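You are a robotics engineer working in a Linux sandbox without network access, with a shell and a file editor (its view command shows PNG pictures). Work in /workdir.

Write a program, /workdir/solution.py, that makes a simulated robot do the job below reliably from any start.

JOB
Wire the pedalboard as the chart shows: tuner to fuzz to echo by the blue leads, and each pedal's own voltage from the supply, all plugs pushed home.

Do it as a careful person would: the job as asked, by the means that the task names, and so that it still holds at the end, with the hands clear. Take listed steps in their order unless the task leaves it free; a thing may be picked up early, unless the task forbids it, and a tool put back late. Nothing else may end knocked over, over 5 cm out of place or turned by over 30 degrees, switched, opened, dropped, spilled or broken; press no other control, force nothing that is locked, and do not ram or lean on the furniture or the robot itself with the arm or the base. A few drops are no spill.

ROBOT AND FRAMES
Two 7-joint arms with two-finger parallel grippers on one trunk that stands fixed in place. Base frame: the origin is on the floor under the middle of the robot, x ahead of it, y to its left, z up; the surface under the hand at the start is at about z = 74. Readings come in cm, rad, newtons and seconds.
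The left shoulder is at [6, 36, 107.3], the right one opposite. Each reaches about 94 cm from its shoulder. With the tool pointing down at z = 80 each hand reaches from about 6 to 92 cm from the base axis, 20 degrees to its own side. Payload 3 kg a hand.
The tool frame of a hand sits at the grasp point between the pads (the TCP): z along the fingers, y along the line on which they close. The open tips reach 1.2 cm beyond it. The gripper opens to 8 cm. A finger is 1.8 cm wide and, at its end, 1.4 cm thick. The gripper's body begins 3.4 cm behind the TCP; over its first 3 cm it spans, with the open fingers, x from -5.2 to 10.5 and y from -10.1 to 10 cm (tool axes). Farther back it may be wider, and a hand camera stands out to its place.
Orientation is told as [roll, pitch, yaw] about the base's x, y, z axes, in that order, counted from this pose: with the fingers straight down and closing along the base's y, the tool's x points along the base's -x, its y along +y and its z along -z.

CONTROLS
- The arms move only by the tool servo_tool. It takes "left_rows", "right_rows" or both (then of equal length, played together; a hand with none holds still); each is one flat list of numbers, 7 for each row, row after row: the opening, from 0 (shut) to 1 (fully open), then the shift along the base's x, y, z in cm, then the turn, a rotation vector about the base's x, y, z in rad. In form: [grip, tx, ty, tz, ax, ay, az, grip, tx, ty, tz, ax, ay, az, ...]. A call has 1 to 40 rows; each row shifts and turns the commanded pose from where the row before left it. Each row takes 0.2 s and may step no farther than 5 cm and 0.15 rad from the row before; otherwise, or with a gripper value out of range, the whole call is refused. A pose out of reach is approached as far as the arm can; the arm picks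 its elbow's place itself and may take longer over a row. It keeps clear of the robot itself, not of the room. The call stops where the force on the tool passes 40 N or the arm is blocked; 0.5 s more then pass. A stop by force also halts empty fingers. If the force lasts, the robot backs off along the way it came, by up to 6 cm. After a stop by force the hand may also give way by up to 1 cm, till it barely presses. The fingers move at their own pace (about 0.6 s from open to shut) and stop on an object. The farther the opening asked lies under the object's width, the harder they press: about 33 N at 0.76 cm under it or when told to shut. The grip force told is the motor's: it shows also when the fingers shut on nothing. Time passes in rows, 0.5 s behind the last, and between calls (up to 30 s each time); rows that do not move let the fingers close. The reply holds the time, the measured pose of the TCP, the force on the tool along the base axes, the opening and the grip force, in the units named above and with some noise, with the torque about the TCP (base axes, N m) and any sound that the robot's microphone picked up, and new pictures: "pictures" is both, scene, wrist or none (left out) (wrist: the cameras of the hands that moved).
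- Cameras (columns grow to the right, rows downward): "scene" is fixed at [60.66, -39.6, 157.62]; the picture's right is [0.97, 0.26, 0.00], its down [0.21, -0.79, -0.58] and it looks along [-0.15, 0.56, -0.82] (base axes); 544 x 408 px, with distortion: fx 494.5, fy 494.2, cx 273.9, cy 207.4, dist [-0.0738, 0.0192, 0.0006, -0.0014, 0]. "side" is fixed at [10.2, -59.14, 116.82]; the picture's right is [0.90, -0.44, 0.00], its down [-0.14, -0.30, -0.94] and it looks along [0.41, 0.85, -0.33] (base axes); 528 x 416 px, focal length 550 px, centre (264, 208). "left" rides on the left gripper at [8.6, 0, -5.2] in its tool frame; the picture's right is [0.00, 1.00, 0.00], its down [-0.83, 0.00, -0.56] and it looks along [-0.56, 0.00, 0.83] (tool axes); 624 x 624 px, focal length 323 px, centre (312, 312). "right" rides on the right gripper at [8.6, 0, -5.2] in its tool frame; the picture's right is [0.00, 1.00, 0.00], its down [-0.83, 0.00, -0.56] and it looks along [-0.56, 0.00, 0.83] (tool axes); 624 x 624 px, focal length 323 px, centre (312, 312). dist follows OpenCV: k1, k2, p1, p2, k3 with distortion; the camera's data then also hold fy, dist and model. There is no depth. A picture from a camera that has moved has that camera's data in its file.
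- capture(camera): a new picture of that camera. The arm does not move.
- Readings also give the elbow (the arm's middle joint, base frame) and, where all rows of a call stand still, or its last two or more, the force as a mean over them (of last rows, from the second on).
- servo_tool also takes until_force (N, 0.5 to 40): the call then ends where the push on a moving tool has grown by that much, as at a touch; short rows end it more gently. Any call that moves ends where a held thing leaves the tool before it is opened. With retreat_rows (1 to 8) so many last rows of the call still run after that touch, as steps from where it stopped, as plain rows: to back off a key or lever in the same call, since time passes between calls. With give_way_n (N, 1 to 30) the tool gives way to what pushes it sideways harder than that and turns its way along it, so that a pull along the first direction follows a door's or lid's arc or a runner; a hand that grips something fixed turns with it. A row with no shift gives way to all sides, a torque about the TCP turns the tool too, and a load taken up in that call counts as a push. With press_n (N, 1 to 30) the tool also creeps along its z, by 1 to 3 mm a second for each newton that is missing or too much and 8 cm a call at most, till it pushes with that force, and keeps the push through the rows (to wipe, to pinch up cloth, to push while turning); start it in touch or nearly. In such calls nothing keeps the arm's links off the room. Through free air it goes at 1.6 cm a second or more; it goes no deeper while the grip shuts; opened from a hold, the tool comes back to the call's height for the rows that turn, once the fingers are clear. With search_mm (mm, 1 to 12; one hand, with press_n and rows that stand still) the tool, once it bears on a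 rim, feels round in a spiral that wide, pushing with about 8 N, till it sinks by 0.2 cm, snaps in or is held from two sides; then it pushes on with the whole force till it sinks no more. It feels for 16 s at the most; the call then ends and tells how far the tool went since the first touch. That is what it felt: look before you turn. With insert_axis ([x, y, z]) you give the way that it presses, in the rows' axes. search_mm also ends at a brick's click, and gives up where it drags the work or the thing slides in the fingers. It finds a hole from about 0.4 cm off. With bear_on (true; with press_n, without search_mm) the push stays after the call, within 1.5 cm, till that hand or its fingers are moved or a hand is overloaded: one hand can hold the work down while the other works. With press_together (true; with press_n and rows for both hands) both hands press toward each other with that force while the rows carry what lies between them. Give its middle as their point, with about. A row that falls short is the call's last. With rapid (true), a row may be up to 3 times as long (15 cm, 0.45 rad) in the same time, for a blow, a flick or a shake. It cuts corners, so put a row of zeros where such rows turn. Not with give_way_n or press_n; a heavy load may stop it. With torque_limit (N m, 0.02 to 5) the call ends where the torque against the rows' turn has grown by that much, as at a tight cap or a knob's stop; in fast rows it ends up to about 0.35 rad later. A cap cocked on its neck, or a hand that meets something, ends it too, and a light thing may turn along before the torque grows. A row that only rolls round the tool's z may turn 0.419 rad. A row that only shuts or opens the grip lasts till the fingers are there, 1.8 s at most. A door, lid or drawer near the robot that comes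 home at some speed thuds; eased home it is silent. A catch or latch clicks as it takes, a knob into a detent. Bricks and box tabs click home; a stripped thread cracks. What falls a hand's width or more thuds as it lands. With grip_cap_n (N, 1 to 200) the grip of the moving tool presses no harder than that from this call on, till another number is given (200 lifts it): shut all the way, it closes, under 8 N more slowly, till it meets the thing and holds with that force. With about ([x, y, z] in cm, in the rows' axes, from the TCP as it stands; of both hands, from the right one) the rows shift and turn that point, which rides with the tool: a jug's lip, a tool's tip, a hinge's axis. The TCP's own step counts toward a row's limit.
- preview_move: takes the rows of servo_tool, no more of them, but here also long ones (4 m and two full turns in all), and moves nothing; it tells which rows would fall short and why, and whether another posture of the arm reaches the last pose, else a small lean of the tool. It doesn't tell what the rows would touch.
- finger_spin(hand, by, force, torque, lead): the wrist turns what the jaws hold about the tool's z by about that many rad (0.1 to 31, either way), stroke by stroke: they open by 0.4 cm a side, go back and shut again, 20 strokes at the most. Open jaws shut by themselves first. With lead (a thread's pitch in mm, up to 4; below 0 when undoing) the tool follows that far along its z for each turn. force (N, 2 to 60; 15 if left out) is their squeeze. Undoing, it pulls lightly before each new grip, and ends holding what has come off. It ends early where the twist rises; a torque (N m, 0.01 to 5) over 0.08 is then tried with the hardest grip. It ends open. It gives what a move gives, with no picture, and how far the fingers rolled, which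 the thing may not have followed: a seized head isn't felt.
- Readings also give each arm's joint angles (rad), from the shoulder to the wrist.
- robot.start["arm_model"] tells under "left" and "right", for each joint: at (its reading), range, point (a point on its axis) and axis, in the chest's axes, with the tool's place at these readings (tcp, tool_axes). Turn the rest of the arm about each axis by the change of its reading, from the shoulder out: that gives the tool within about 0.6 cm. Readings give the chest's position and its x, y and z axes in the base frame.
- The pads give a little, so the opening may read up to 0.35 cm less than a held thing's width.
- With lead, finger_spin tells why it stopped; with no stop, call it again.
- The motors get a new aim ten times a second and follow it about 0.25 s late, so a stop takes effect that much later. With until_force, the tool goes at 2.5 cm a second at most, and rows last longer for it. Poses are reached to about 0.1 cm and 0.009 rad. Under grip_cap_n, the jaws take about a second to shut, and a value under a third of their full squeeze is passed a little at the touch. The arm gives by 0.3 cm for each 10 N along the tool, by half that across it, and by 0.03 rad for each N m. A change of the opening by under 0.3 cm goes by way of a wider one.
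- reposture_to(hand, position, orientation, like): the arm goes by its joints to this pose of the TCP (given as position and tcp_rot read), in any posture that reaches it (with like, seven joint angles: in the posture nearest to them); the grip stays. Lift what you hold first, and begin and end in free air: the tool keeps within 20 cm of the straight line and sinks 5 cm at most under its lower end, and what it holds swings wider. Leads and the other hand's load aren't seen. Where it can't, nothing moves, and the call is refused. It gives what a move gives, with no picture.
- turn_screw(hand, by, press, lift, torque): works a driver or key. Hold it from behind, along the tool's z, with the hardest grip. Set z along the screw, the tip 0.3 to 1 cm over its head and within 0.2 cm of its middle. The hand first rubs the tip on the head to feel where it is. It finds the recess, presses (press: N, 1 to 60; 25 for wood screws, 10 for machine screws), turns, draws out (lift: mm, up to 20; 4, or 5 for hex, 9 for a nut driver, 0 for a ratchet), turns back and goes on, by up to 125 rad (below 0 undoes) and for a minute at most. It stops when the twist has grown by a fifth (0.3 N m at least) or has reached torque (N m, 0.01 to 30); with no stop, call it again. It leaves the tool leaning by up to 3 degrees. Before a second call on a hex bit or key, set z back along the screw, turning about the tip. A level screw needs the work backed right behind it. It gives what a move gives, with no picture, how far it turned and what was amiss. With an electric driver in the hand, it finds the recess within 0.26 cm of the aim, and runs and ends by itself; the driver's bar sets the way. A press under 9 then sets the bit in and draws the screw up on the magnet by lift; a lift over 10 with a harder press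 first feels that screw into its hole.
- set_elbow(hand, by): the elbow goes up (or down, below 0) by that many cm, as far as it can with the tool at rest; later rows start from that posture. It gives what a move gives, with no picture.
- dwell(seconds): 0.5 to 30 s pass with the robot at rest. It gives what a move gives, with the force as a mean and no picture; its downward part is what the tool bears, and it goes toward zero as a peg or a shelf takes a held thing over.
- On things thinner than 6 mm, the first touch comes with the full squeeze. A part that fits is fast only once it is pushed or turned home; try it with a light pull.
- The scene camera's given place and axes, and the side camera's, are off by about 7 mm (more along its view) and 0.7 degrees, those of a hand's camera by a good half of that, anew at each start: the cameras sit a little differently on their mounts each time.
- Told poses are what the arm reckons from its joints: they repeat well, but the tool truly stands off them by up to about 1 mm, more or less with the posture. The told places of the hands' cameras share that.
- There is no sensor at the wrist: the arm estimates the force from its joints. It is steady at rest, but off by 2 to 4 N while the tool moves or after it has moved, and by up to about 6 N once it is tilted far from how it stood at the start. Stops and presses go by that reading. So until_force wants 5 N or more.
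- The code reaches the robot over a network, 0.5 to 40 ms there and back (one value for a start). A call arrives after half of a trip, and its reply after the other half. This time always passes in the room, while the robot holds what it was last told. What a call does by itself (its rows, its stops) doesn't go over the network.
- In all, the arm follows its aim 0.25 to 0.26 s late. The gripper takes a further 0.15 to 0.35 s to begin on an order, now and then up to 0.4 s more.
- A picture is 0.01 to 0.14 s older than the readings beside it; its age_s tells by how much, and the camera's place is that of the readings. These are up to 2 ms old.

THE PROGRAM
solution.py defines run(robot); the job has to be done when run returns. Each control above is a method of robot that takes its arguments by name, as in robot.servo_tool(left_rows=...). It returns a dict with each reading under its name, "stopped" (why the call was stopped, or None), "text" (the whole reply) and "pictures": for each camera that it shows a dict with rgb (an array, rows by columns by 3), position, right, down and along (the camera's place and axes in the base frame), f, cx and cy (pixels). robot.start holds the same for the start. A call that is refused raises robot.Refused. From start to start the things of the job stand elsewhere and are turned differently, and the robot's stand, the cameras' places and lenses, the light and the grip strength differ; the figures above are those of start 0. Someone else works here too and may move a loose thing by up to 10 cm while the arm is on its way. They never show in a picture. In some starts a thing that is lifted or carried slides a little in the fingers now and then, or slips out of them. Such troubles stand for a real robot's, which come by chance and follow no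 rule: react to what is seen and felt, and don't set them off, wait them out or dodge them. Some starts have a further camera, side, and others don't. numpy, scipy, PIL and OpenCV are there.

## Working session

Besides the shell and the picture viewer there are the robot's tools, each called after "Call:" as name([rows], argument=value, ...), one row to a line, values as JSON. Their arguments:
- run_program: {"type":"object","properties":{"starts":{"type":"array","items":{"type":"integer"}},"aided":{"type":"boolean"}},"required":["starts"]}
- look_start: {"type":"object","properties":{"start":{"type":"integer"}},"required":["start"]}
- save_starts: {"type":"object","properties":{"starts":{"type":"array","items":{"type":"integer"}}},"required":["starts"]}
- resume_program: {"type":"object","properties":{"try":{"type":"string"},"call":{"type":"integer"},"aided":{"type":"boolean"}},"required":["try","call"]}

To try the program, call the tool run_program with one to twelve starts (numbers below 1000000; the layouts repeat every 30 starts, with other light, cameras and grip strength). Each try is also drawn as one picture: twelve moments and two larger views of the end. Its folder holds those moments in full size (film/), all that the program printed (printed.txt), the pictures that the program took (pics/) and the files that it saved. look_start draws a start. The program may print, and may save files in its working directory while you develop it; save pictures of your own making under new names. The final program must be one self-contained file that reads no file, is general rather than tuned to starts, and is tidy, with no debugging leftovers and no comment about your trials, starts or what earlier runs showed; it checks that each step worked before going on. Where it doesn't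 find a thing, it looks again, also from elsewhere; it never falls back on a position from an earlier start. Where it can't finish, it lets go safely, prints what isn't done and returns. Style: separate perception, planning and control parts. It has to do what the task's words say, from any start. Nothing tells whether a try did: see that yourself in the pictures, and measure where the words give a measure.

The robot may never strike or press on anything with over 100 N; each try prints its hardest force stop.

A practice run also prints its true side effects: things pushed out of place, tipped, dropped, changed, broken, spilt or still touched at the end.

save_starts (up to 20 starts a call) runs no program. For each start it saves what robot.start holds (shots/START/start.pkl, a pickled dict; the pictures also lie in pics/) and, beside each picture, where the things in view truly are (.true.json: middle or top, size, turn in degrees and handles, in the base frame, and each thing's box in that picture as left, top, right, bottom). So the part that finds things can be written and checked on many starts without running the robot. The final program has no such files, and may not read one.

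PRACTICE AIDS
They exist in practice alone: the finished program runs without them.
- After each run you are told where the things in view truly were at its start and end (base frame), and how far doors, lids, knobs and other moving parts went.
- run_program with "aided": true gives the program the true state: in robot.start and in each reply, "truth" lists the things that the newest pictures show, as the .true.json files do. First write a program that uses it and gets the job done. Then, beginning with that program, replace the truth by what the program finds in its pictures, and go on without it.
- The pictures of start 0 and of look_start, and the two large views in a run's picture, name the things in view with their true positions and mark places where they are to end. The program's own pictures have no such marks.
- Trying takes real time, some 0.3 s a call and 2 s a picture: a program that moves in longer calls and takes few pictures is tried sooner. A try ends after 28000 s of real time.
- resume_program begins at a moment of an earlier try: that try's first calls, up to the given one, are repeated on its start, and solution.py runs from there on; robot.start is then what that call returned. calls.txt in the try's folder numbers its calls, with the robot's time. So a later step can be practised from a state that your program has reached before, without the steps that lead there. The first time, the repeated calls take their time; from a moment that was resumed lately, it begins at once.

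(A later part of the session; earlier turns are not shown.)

View /workdir/tmp/a.png

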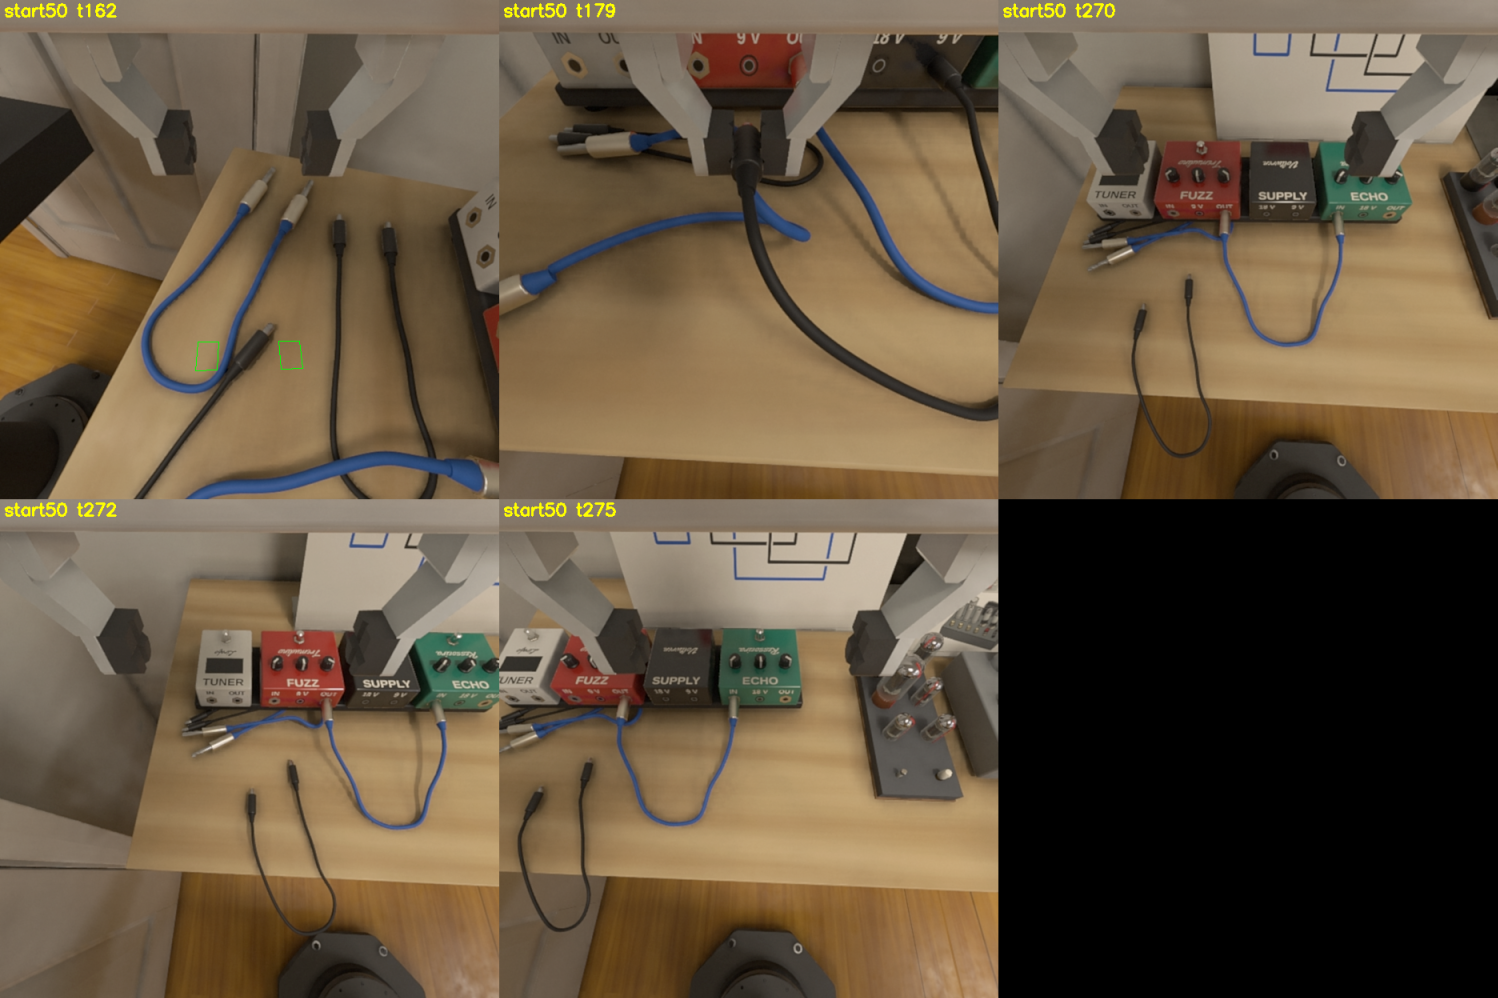

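```bash
cd /workdir && wc -l src/*.py && cat src/a_facts.py && cat src/h_job.py
```

```text
   143 src/a_facts.py
   163 src/b_board.py
   358 src/c_table.py
   117 src/d_outline.py
    89 src/e_kinematics.py
   227 src/f_grasp.py
   131 src/f_moves.py
   290 src/f_outlook.py
    96 src/g_arm.py
   519 src/h_job.py
  2133 total
"""Wire the pedalboard: two blue patch leads and two black power leads.

Lengths are in cm and angles in rad, in the robot's base frame unless said otherwise.
"""
from collections import Counter, namedtuple
from dataclasses import dataclass, replace
from functools import cache, cached_property
from itertools import product

import cv2
import numpy as np
from scipy.optimize import least_squares
from scipy.spatial import cKDTree
from scipy.spatial.transform import Rotation

# ======================================================================================
# What is known beforehand: the chart and the sizes of the things and of the hand
# ======================================================================================

TABLE = 74.0
UP, STILL = np.array([0.0, 0.0, 1.0]), np.zeros(3)


@dataclass(frozen=True)
class Fall:
    """How a lead that hangs by one plug comes down on the table. Its cord pushes the lower plug ahead."""
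    hand_out: float       # the hand ends so far from the board,
    bow: float            # on a way that bows outward by so much;
    plug_out: float       # the lower plug then lies so far from the board,
    drift: float          # and so far to the side of where it hung
    spread: float         # half the width that the lead may take up


@dataclass(frozen=True)
class Kind:
    """A type of lead. Places along the plug count from its middle toward its tip."""
    name: str
    boot: float           # where the cord enters the boot
    body: tuple           # rear and front end of the body
    tip: float
    radius: float         # of the body
    shaft_radius: float
    cord_radius: float
    hold: float           # where the fingers take the body
    seated: float         # how far its middle stays outside the socket
    push: float           # the force that surely sends it home
    fall: Fall


PATCH = Kind("blue", -3.75, (-2.8, 0.7), 3.7, 0.7, 0.32, 0.275, -1.25, 0.55, 19.0, Fall(11.0, 0.0, 11.3, 4.8, 6.3))
POWER = Kind("black", -2.28, (-1.27, 1.3), 2.2, 0.525, 0.275, 0.19, -0.45, 1.2, 15.0, Fall(19.5, 3.0, 13.5, 1.6, 4.2))
CORD_LENGTH = 33.0


@dataclass(frozen=True)
class Socket:
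    name: str
    kind: Kind
    side: float           # to the left of the board's middle


SOCKETS = {socket.name: socket for socket in (
    Socket("tuner in", PATCH, 19.2), Socket("tuner out", PATCH, 15.6),
    Socket("fuzz in", PATCH, 10.4), Socket("fuzz 9 V", POWER, 6.8), Socket("fuzz out", PATCH, 3.2),
    Socket("supply 18 V", POWER, -2.4), Socket("supply 9 V", POWER, -6.4),
    Socket("echo in", PATCH, -12.0), Socket("echo 18 V", POWER, -15.6), Socket("echo out", PATCH, -19.2))}

# Each wire of the chart: its left and its right socket.
CHART = [(SOCKETS[left], SOCKETS[right]) for left, right in (
    ("fuzz out", "echo in"), ("fuzz 9 V", "supply 9 V"),
    ("supply 18 V", "echo 18 V"), ("tuner out", "fuzz in"))]

SOCKET_HEIGHT = TABLE + 3.95
PEDAL_BOTTOM, PEDAL_TOP, KNOB_TOP = TABLE + 2.5, TABLE + 6.5, TABLE + 8.2
PEDAL_HALF_WIDTH, PEDAL_DEPTH = 5.4, 10.7
FUZZ_SIDE, ECHO_SIDE = 6.8, -15.6
BOARD_HALF_WIDTH, BOARD_DEPTH = 22.2, 13.0

FINGER_REACH = 1.27       # beyond the TCP
FINGER_WIDTH, FINGER_THICKNESS = 1.8, 1.43
FULL_OPENING = 8.0


def heading(angle):
    return np.array([np.cos(angle), np.sin(angle), 0.0])


def wrap(angle):
    return (angle + np.pi) % (2 * np.pi) - np.pi


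@dataclass(frozen=True, eq=False)
class Pose:
    """A pose of the TCP: fingers down, facing `yaw`, their tips leaning forward by `tilt`."""
    position: np.ndarray
    yaw: float
    tilt: float = 0.0

    @cached_property
    def axes(self):
        return Rotation.from_euler("yz", [-self.tilt, self.yaw]).as_matrix() * [-1, 1, -1]

    def shifted(self, shift):
        return replace(self, position=self.position + shift)

    def at_height(self, z):
        return self.shifted((z - self.position[2]) * UP)

    def toward(self, other, share):
        return Pose(self.position + share * (other.position - self.position),
                    self.yaw + share * (other.yaw - self.yaw),
                    self.tilt + share * (other.tilt - self.tilt))


@dataclass(frozen=True, eq=False)
class Board:
    """The pedalboard: the middle of its row of sockets, and the way that plugs go in."""
    origin: np.ndarray
    yaw: float

    def point(self, side, out, z):
        """The place `side` to the left of the middle and `out` in front of the sockets."""
        side, out, z = (part[..., None] for part in np.broadcast_arrays(side, out, z))
        return (self.origin * [1, 1, 0] + side * heading(self.yaw + np.pi / 2)
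                - out * heading(self.yaw) + z * UP)

    def shift(self, side, out):
        return self.point(side, out, 0.0) - self.point(0.0, 0.0, 0.0)

    def local(self, points):
        """The side and out of these places."""
        offset = points - self.origin
        return offset @ heading(self.yaw + np.pi / 2), -offset @ heading(self.yaw)

    def mouth(self, socket):
        return self.point(socket.side, 0.0, self.origin[2])

    def moved(self, change):
        return Board(self.origin + change[:3], self.yaw + change[3])


class Trouble(Exception):
    """A step did not work; the message tells which."""
# ======================================================================================
# Control: the job
# ======================================================================================

Choice = namedtuple("Choice", "cost arm grasp move")


class Job:
    MOST_STEPS = 40
    SURVEYS = ((0.0, 12.0), (14.0, 14.0), (-14.0, 14.0))
    SETTLING = 4.0                # seconds till a hanging lead has caught up with the hand
    PROUD = 0.27                  # a plug that stands out so much farther than its neighbours is not home

    def __init__(self, robot):
        self.robot, self.readings, self.sounds = robot, dict(robot.start), set()
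        self.left, self.right = (Arm(robot, side, self.readings, self.sounds) for side in ("left", "right"))
        self.arm = self.left
        self.board = self.room = None
        self.board_doubted = False
        self.filled = []          # sockets with a plug in them, the latest last
        self.unsure = {}          # of these, the ones whose plug may not be home, and by how much
        self.waiting = {}         # the loose leads but the one in work, each with the scene that showed it last
        self.memory = Memory()
        self.landing = None, 0.0  # the socket and the side of the latest landing
        self.undoing = None       # the wire that is being taken out again
        self.troubles = 0
        self.put_back = None      # where the lead in the hand may be laid down

    def run(self):
        for _ in range(self.MOST_STEPS):
            try:
                if self.next_step():
                    print("The pedalboard is wired.")
                    return
            except (Trouble, self.robot.Refused) as trouble:
                print("Trouble:", trouble)
                self.troubles += 1
                self.let_go()
        undone = [f"{left.name} to {right.name}" for left, right in self.open_wires()]
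        undone += [f"pushing home the plug in {socket.name}" for socket in self.unsure]
        print("Not done:", ", ".join(undone) or "the last check that all plugs are home")

    def next_step(self):
        """Do the next piece of the work; returns whether the job is done."""
        begun = [wire for wire in self.open_wires() if set(wire) & set(self.filled)]
        if self.room is None:
            self.find_board()
        elif "pop" in self.sounds:
            print("A plug was heard to come out.")
            self.sounds.clear()
            self.inspect()
        elif self.unsure:
            self.reseat(*self.unsure.popitem())
        elif begun:
            self.finish_wire(begun[0])
        elif self.open_wires():
            self.begin_wire()
        elif self.inspect():
            self.arm.park()
            return True
        return False

    def open_wires(self):
        return [wire for wire in CHART if not set(wire) <= set(self.filled)]

    # ---- Looking ----

    def use(self, arm):
        if arm is not self.arm:
            self.arm.park()
            self.arm = arm
        if not arm.calibrated:
            self.calibrate()

    def overlook(self, side, out):
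        self.arm.asked_opening = FULL_OPENING
        self.arm.travel(Pose(self.board.point(side, out, TABLE + 27.0), self.board.yaw, -0.15))
        return self.arm.look()

    def find_board(self):
        """Find the board, at first roughly and then by its sockets, and map the table around it."""
        self.right.park()
        self.board = search_board([View(picture) for picture in self.robot.start["pictures"].values()])
        for x, y in ((45, 20), (55, 5), (60, 28), (45, -10)):
            if self.board is None:
                self.left.travel(Pose(np.array([x, y, HANG_HEIGHT]), 0.0))
                scene = View(self.robot.capture(camera="scene")["pictures"]["scene"])
                self.board = search_board([self.left.look(), scene])
        if self.board is None:
            raise Trouble("the pedalboard is nowhere to be seen")
        views = [self.overlook(side, 12.0) for side in (12.0, 0.0, -12.0)]
        self.board = search_board(views) or self.board
        self.calibrate()
        self.room = Room([view.with_mount(self.left.mount) for view in views], self.board)

    def calibrate(self):
        """Look at the sockets from several sides, to learn how the hand's camera sits."""
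        arm, board, views = self.arm, self.board, []
        stands = [(-13, 13, 15, 0.45, 0.25), (-3, 13, 14, -0.4, 0.25), (0, 8, 12, 0, 0),
                  (3, 13, 14, 0.4, 0.25), (13, 13, 15, -0.45, 0.25)]
        if arm is self.right:
            stands = [(-24, 13, 15, 0.5, 0.25), (-18, 9, 13, 0.0, 0.1), (-12, 13, 14, -0.3, 0.25),
                      (-12, 12, 13, 0.5, 0.25), (-6, 12, 14, 0.1, 0.25)]
        for side, out, height, turn, tilt in stands:
            pose = Pose(board.point(side, out, TABLE + height), board.yaw + turn, tilt)
            if arm.reaches(pose):
                arm.travel(pose)
                views.append(arm.look())
        doubt = [1.0, 1.0, 0.05, 0.05] if arm is self.left else [0.1, 0.1, 0.05, 0.004]
        empty = [socket for socket in SOCKETS.values() if socket not in self.filled]
        board, mount, agreeing = fit_sockets(views, board, empty, arm.mount, doubt,
                                             [0.4, 0.4, 0.5, 0.008, 0.008, 0.008], 1.0)
        if len(agreeing) < 4:
            raise Trouble(f"the {arm.side} camera does not find the sockets")
        arm.mount, arm.calibrated = mount, True
        if arm is self.left:
            self.board = board

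    def check_board(self, view):
        """Find the board anew if this overview shows it elsewhere; returns an overview to go by."""
        rough = search_board([view])
        if rough and (np.linalg.norm(rough.origin - self.board.origin) > 2.0 or abs(rough.yaw - self.board.yaw) > 0.08):
            print("The board has moved.")
            self.board = rough
        elif not self.board_doubted:
            return view
        self.board_doubted = False
        self.calibrate()
        return self.overlook(*self.SURVEYS[0])

    def scene(self, view, around, margin, least=LIKELY_PLUG):
        ground = Ground(view, self.board, Grid.around(around.reshape(-1, 3), margin, 10))
        plugs = [plug for kind in (PATCH, POWER) for plug in find_plugs(ground, self.room, kind, least)]
        return Scene(self.board, self.room, ground, plugs, frozenset(self.filled))

    def surveys(self):
        """Scenes of the whole table, each from another stand."""
        self.use(self.left)
        for side, out in self.SURVEYS:
            view = self.check_board(self.overlook(side + 3.0 * np.sin(2.0 * self.troubles), out))
            yield self.scene(view, self.board.point([-38, 38], [[0], [30]], 0), 1.0)

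    def loose_leads(self, scene):
        return [lead for kind in {wire[0].kind for wire in CHART if wire not in scene.wires}
                for lead in find_loose_leads(scene.ground, scene.plugs_of(kind))]

    def watch(self, socket):
        """A view of the plug in this socket from above."""
        poses = [watch_pose(self.board, socket)]
        self.use(self.left if self.left.reaches(*poses) else self.right)
        self.arm.asked_opening = FULL_OPENING
        self.arm.travel(*poses)
        return self.arm.look()

    def inspect(self):
        """Look at every plug from close by; returns whether all are home."""
        sockets = sorted(self.filled, key=lambda socket: -socket.side)
        views = {socket: self.watch(socket) for socket in sockets}
        gaps = {socket: seat_gap([views[near] for near in sockets if abs(near.side - socket.side) < 6.0],
                                 self.board, socket) for socket in sockets}
        print("  seats", np.round([gaps[socket] for socket in sockets], 2))
        for socket, gap in gaps.items():
            around = sorted(sockets, key=lambda other: abs(other.side - socket.side))[1:4]
            if gap - min(np.median([gaps[other] for other in around] or 0.0), 0.3) > self.PROUD:
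                self.unsure[socket] = gap
        return not self.unsure

    # ---- Choosing what to do next ----

    def choose(self, options, arms=None):
        """Of (cost, grasp, move) options the cheapest that an arm can do, as a Choice; or None."""
        price = cache(self.memory.price)
        ranked = sorted((Choice(cost + price(grasp) + 0.8 * (arm is self.right), arm, grasp, move)
                         for cost, grasp, move in options if price(grasp) < FAIR_GRASP + LEEWAY
                         for arm in arms or (self.left, self.right)), key=lambda choice: choice.cost)
        failures = Counter()
        for choice in ranked:
            _, arm, grasp, move = choice
            if failures[arm, grasp] < 6 and failures[arm, move] < 6:
                poses = move.poses(self.board, grasp.pose)
                if not arm.reaches(*poses[:2]):
                    failures[arm, grasp] += 6
                elif arm.reaches(*poses):
                    return choice
                elif not any(arm.kinematics.too_far(pose) for pose in poses):
                    failures.update([(arm, grasp), (arm, move)])
        return None

    def sight_leads(self):
        """Each loose lead, with the survey that shows it best."""
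        kinds, found = Counter(wire[0].kind for wire in self.open_wires()), {}
        for scene in self.surveys():
            found.update({lead: scene for lead in self.loose_leads(scene)})
            leads = distinct_leads(sorted(found, key=lambda lead: -lead.clearness), kinds)
< truncated lines 350-383 >
...eturn self.drag(lead, choice)
        return self.carry(scene, choice) if choice.move.plug else self.carry_by_cord(lead, choice)

    def finish_wire(self, wire):
        done, socket = sorted(wire, key=lambda socket: socket not in self.filled)
        kinds = Counter(other[0].kind for other in self.open_wires() if other is not wire)
        strangers = [plug for lead in self.waiting if lead.kind is socket.kind and lead.whole for plug in lead.plugs]
        for scene in self.surveys():
            if wire is self.undoing:
                break
            lead = find_other_end(scene.ground, scene.plugs_of(socket.kind), seated_plug(self.board, done),
                                  strangers if kinds[socket.kind] else None)
            if lead:
                move = Carry(lead.plugs[0], socket)
                if choice := self.choose((0.0, grasp, move) for grasp in plug_grasps(scene, move.plug)):
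                    return self.carry(scene, choice)
                break
        self.memory.landings.append(self.landing)
        sights = {lead: scene for lead in self.loose_leads(scene) if len(lead.plugs) == 2} | self.waiting
        self.waiting = {lead: sights[lead] for lead in distinct_leads(sights, kinds)}
        again = wire is not self.undoing and len(self.memory.failed_landings(done)) < 2
        outlook = Outlook(replace(scene, filled=scene.filled - {done}), self.waiting, self.memory)
        choice = self.choose(outlook.withdrawals(wire, done, again))
        if choice is None:
            raise Trouble(f"the other plug of the lead in {done.name} cannot be taken")
        return self.lay_again(done, choice)

    # ---- Handling ----

    def carry(self, scene, choice):
        """Look at a plug from close by, take it, and put it into its socket or lay it down elsewhere."""
        _, arm, grasp, move = choice
        goal = move.socket.name if move.socket else "a better place"
        print(f"Taking a {move.plug.kind.name} plug to {goal} with the {arm.side} hand.")
        poses = move.poses(self.board, grasp.pose)
        overhead = (poses[0].shifted(ahead * heading(grasp.pose.yaw)) for ahead in (5.0, 2.5, 0.0))
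        overhead = next((pose for pose in overhead
                         if scene.clearance(pose, grasp.opening) > 0 and arm.reaches(pose, *poses)), poses[0])
        self.memory.mishaps.append(grasp.pose)
        self.approach(arm, grasp, (overhead, *poses))

        scene = replace(self.scene(arm.look(), move.plug.middle, 9.0, least=0.5), lead=scene.lead, others=scene.others)
        plug = next((plug for plug in scene.plugs if plug.same_as(move.plug)), None)
        move = replace(move, plug=plug)
        choice = plug and self.choose(((0.7 * abs(other.pose.yaw - grasp.pose.yaw), other, move)
                                       for other in plug_grasps(scene, plug)), [arm])
        if not choice:
            raise Trouble("there is no room for the fingers" if plug else "the plug is not where it was seen")
        self.memory.mishaps[-1] = choice.grasp.pose
        arm.prepare(*move.poses(self.board, choice.grasp.pose))
        self.deliver(move, Hold.of(plug, self.take(choice.grasp)))
        self.memory.mishaps.pop()

    def carry_by_cord(self, lead, choice):
        _, arm, grasp, move = choice
        print(f"Taking a {lead.kind.name} cord to a better place with the {arm.side} hand.")
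        self.memory.mishaps.append(grasp.pose)
        self.approach(arm, grasp, move.poses(self.board, grasp.pose))
        self.take(grasp)
        self.deliver(move, None)
        self.memory.mishaps.pop()

    def drag(self, lead, choice):
        _, arm, grasp, move = choice
        print(f"Dragging a {lead.kind.name} lead into the open with the {arm.side} hand.")
        self.memory.drags += 1
        self.memory.mishaps.append(grasp.pose)
        self.approach(arm, grasp, move.poses(self.board, grasp.pose))
        start, self.put_back = self.take(grasp), None
        if arm.try_move(start.shifted(0.2 * move.shift + 0.8 * DRAG_HEIGHT * UP), start.shifted(move.shift),
                        speed=2.5, until_force=8.0):
            self.board_doubted = True
            raise Trouble("the lead is caught or has slipped out")
        self.open_and_rise()
        self.memory.mishaps.pop()

    def take_plugged(self, plug, shift):
        """Take a plug that sticks in a socket, with a hand that can then shift it; returns the hand's pose."""
        slide = Slide(shift)
        choice = self.choose((0.0, socket_grasp(plug, tilt), slide) for tilt in (0.0, 0.2))
        if choice is None:
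            raise Trouble("a plug in its socket is out of reach")
        self.approach(choice.arm, choice.grasp, slide.poses(self.board, choice.grasp.pose))
        return self.take(choice.grasp)

    def unwire(self, wire):
        """Draw out one plug of a finished wire; the lead is then laid aside by the other."""
        socket = max(wire, key=self.filled.index)
        print(f"Unplugging {socket.name} to make way for another lead.")
        self.memory.undone[wire] += 1
        self.take_plugged(seated_plug(self.board, socket), -6.0 * heading(self.board.yaw))
        self.draw_out(socket)
        self.undoing, self.put_back = wire, None
        self.open_and_rise()

    def lay_again(self, socket, choice):
        """Pull a lead's only plug out again and let the lead down anew."""
        _, arm, grasp, move = choice
        print(f"Laying the lead in {socket.name} again with the {arm.side} hand.")
        self.approach(arm, grasp, move.poses(self.board, grasp.pose))
        hold = Hold.of(move.plug, self.take(grasp))
        self.draw_out(socket)
        self.undoing = None
        self.deliver(move, hold)

    def reseat(self, socket, gap):
        """Push home a plug that stands out of its socket by about `gap`; if it does not snap, put it in anew."""
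        gap = seat_gap([self.watch(socket)], self.board, socket, gap)
        if gap == np.inf:
            self.filled.remove(socket)
            raise Trouble(f"the plug has come out of {socket.name}")
        print(f"Pushing the plug in {socket.name} home.")
        plug, shift = seated_plug(self.board, socket), gap * heading(self.board.yaw)
        plug = replace(plug, middle=plug.middle - shift)
        pose = self.take_plugged(plug, shift)
        if self.push(pose.shifted(shift), plug.kind, search=False):
            return self.release(socket)
        self.draw_out(socket)
        return self.plug_in(socket, Hold.of(plug, pose))

    def approach(self, arm, grasp, poses):
        self.use(arm)
        arm.asked_opening = grasp.opening
        arm.prepare(*poses)
        arm.move(poses[0])

    def take(self, grasp):
        """Go down on a thing and shut the fingers; returns the pose in which they hold it."""
        arm, height = self.arm, grasp.pose.position[2]
        arm.asked_opening = grasp.opening
        arm.move(grasp.pose.at_height(FREE_HEIGHT), grasp.pose.at_height(max(TABLE + 6.0, height + 2.5)))
        if arm.try_move(grasp.pose, speed=2.5, eased=True, until_force=8.0):
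            if arm.pose.position[2] > height + max(grasp.width / 2 - 0.1, 0.35):
                raise Trouble("something is in the way of the fingers")
            arm.try_move(arm.pose.shifted(0.08 * UP))
        arm.set_opening(0.0)
        opening = arm.opening
        if not grasp.width - 0.3 < opening < grasp.width + 0.12:
            arm.set_opening(grasp.opening)
            raise Trouble(f"the fingers shut to {opening:.2f} cm, not to {grasp.width:.2f} cm")
        pose = arm.pose
        self.put_back = pose if height < PEDAL_BOTTOM else None
        if grasp.retreat:
            arm.try_move(pose.shifted(0.2 * UP - grasp.retreat * heading(pose.yaw)), speed=2.5, until_force=8.0)
        return pose

    def draw_out(self, socket):
        arm = self.arm
        if arm.try_move(arm.pose.shifted(-(socket.kind.tip + 1.0) * heading(arm.pose.yaw)), speed=2.5, until_force=30.0):
            self.unsure[socket] = 0.5
            raise Trouble(f"the plug does not come out of {socket.name}")
        self.filled.remove(socket)
        self.sounds.clear()
        self.put_back = Landing(socket.side).laid(self.board, arm.pose.tilt)

    def deliver(self, move, hold):
        """Carry the held plug where it is to go. Near plugged leads, feel for a snag while lifting."""
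        arm, start = self.arm, self.arm.pose
        up, down = move.route(self.board, start)
        if len(self.open_wires()) == len(CHART):
            arm.move(*up, speed=12.0, within=4.0)
        elif arm.try_move(*up, speed=2.5, until_force=8.0):
            raise Trouble("the lead is caught or has slipped out")
        if move.landing is None:
            arm.move(*down, speed=12.0)
        else:
            self.put_back = move.landing.laid(self.board, start.tilt)
            self.landing = move.socket, move.landing.side
            arm.move(down[0], speed=14.0, turn_rate=0.6, eased=True, within=4.0)
            self.robot.dwell(seconds=self.SETTLING)
            arm.move(*down[1:], speed=10.0)
        self.memory.drags = 0
        if move.socket is None:
            self.memory.shuffles += 1
            self.put_down(wide=move.plug is None)
        else:
            self.plug_in(move.socket, hold)
            self.memory.shuffles *= move.landing is not None

    def sight(self, socket, hold):
        """Look over the held plug at its socket; returns how the plug is held and where the board truly is."""
        arm = self.arm
        for lower in (0.0, 0.9):
            arm.move(ready_pose(self.board, socket, hold.tilt).shifted(-lower * UP), speed=10.0)
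            view = View(arm.look().picture, arm.mount)
            hold, match = measure_hold(view, arm.pose, hold)
            print("  hold", np.round([*hold.middle, hold.tilt, match], 2)) if match < 0.3 or lower else 0
            if match < 0.25 or not -0.25 < hold.tilt < 0.5:
                raise Trouble("the plug does not sit well in the fingers")
            tip = arm.pose.position + arm.pose.axes @ hold.middle + socket.kind.tip * heading(self.board.yaw)
            hidden = view.cast(tip, self.board.origin[2] - 0.9)
            board, _, agreeing = fit_sockets([view], self.board, [socket], arm.mount,
                                             [0.2, 0.2, 0.2, 0.001], [0] * 6, 0.7)
            if agreeing and (lower or self.board.local(hidden)[1] > 1.0):
                return hold, board
        self.board_doubted = True
        raise Trouble(f"{socket.name} is not where it was")

    def plug_in(self, socket, hold):
        """Put the held plug into a socket. Only its snap tells that it is home."""
        arm, kind = self.arm, socket.kind
        for attempt in range(3):
            hold, board = self.sight(socket, hold)
            above, lined_up, home = way_in(board, socket, hold)
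            short = -finger_room(board, home)
            if short > 0.4 * (kind.tip - kind.seated):
                raise Trouble("the plug has slid too far back in the fingers")
            arm.move(above, lined_up, speed=8.0)
            snapped = self.push(home, kind, search=attempt > 0)
            gap = (home.position - arm.pose.position) @ heading(board.yaw)
            print("  push", snapped, round(gap, 2), round(short, 2))
            if snapped:
                return self.release(socket)
            if short > -0.2 and abs(gap - short) < 0.4:
                self.unsure[socket] = gap
                return self.release(socket)
            arm.move(lined_up, above, speed=5.0)
        raise Trouble(f"the plug does not go into {socket.name}")

    def push(self, home, kind, search):
        """Push the lined-up plug in, as far as the fingers allow; returns whether it snapped home.

        A plug that has gone in askew is set straight by a little lowering or raising of the hand.
        """
        arm, ahead = self.arm, heading(home.yaw)
        deepest = home.shifted(min(1.3, finger_room(self.board, home) + 0.5) * ahead)
        self.sounds.discard("snap")
        if search:
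            arm.send([[0.0] * 6] * 5, press_n=kind.push - 2, search_mm=4, insert_axis=ahead.tolist())
        else:
            arm.try_move(deepest, speed=1.5, until_force=kind.push)
        start = arm.pose
        for rise in (-0.3, 0.3):
            if "snap" not in self.sounds:
                eased = start.shifted(rise * UP - 0.25 * ahead)
                further = max((deepest.position - eased.position) @ ahead, 0.3)
                arm.try_move(eased, eased.shifted(further * ahead), speed=1.5, until_force=kind.push)
                print("  rock", rise, "snap" in self.sounds)
        return "snap" in self.sounds

    def release(self, socket):
        if socket not in self.filled:
            self.filled.append(socket)
        self.put_back = None
        self.open_and_rise()

    def put_down(self, wide=False):
        """Lay down what the hand holds. A cord's bend may spring up; it slips past fingers that open wide."""
        arm, place = self.arm, self.put_back
        self.put_back = None
        self.memory.laid.append(self.board.local(place.position)[0])
        arm.try_move(place.at_height(np.clip(arm.pose.position[2], TABLE + 7.0, FREE_HEIGHT)),
                     place.at_height(TABLE + 5.0), speed=10.0)
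        if arm.try_move(place.shifted(0.15 * UP), speed=2.5, eased=True, until_force=7.0):
            arm.try_move(arm.pose.shifted(0.4 * UP))
        if wide:
            arm.set_opening(3.6)
        self.open_and_rise()

    def open_and_rise(self):
        """Let go and rise. If a plugged cord hangs on a finger, go down again and turn out of it."""
        arm = self.arm
        if arm.asked_opening == 0.0:
            arm.set_opening(arm.opening + 0.9)
        low = arm.pose.at_height(FREE_HEIGHT)
        if arm.pose.position[2] < FREE_HEIGHT - 0.5:
            arm.move(low, speed=10.0)
        high = low.at_height(SHED_HEIGHT)
        if not self.filled or arm.pose.position[2] > SHED_HEIGHT - 0.5 or not arm.reaches(high):
            return
        arm.asked_opening = FULL_OPENING
        arm.prepare(high)
        for turn in (0.8, -0.8, 1.4, -1.4):
            if not arm.try_move(arm.pose.at_height(SHED_HEIGHT), speed=2.5, until_force=7.0):
                return
            print("A cord hangs on a finger.")
            self.board_doubted = True
            arm.try_move(low, replace(low, yaw=low.yaw + turn).shifted(3.0 * heading(self.board.yaw)), speed=8.0)
        raise Trouble("a cord does not come off the fingers")

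    def let_go(self):
        """Lay down what the hand holds, and rise."""
        try:
            if self.put_back and self.arm.asked_opening == 0.0 and self.arm.opening > 0.2:
                self.put_down()
            self.open_and_rise()
        except (Trouble, self.robot.Refused) as trouble:
            print("Trouble while letting go:", trouble)


def run(robot):
    Job(robot).run()
```

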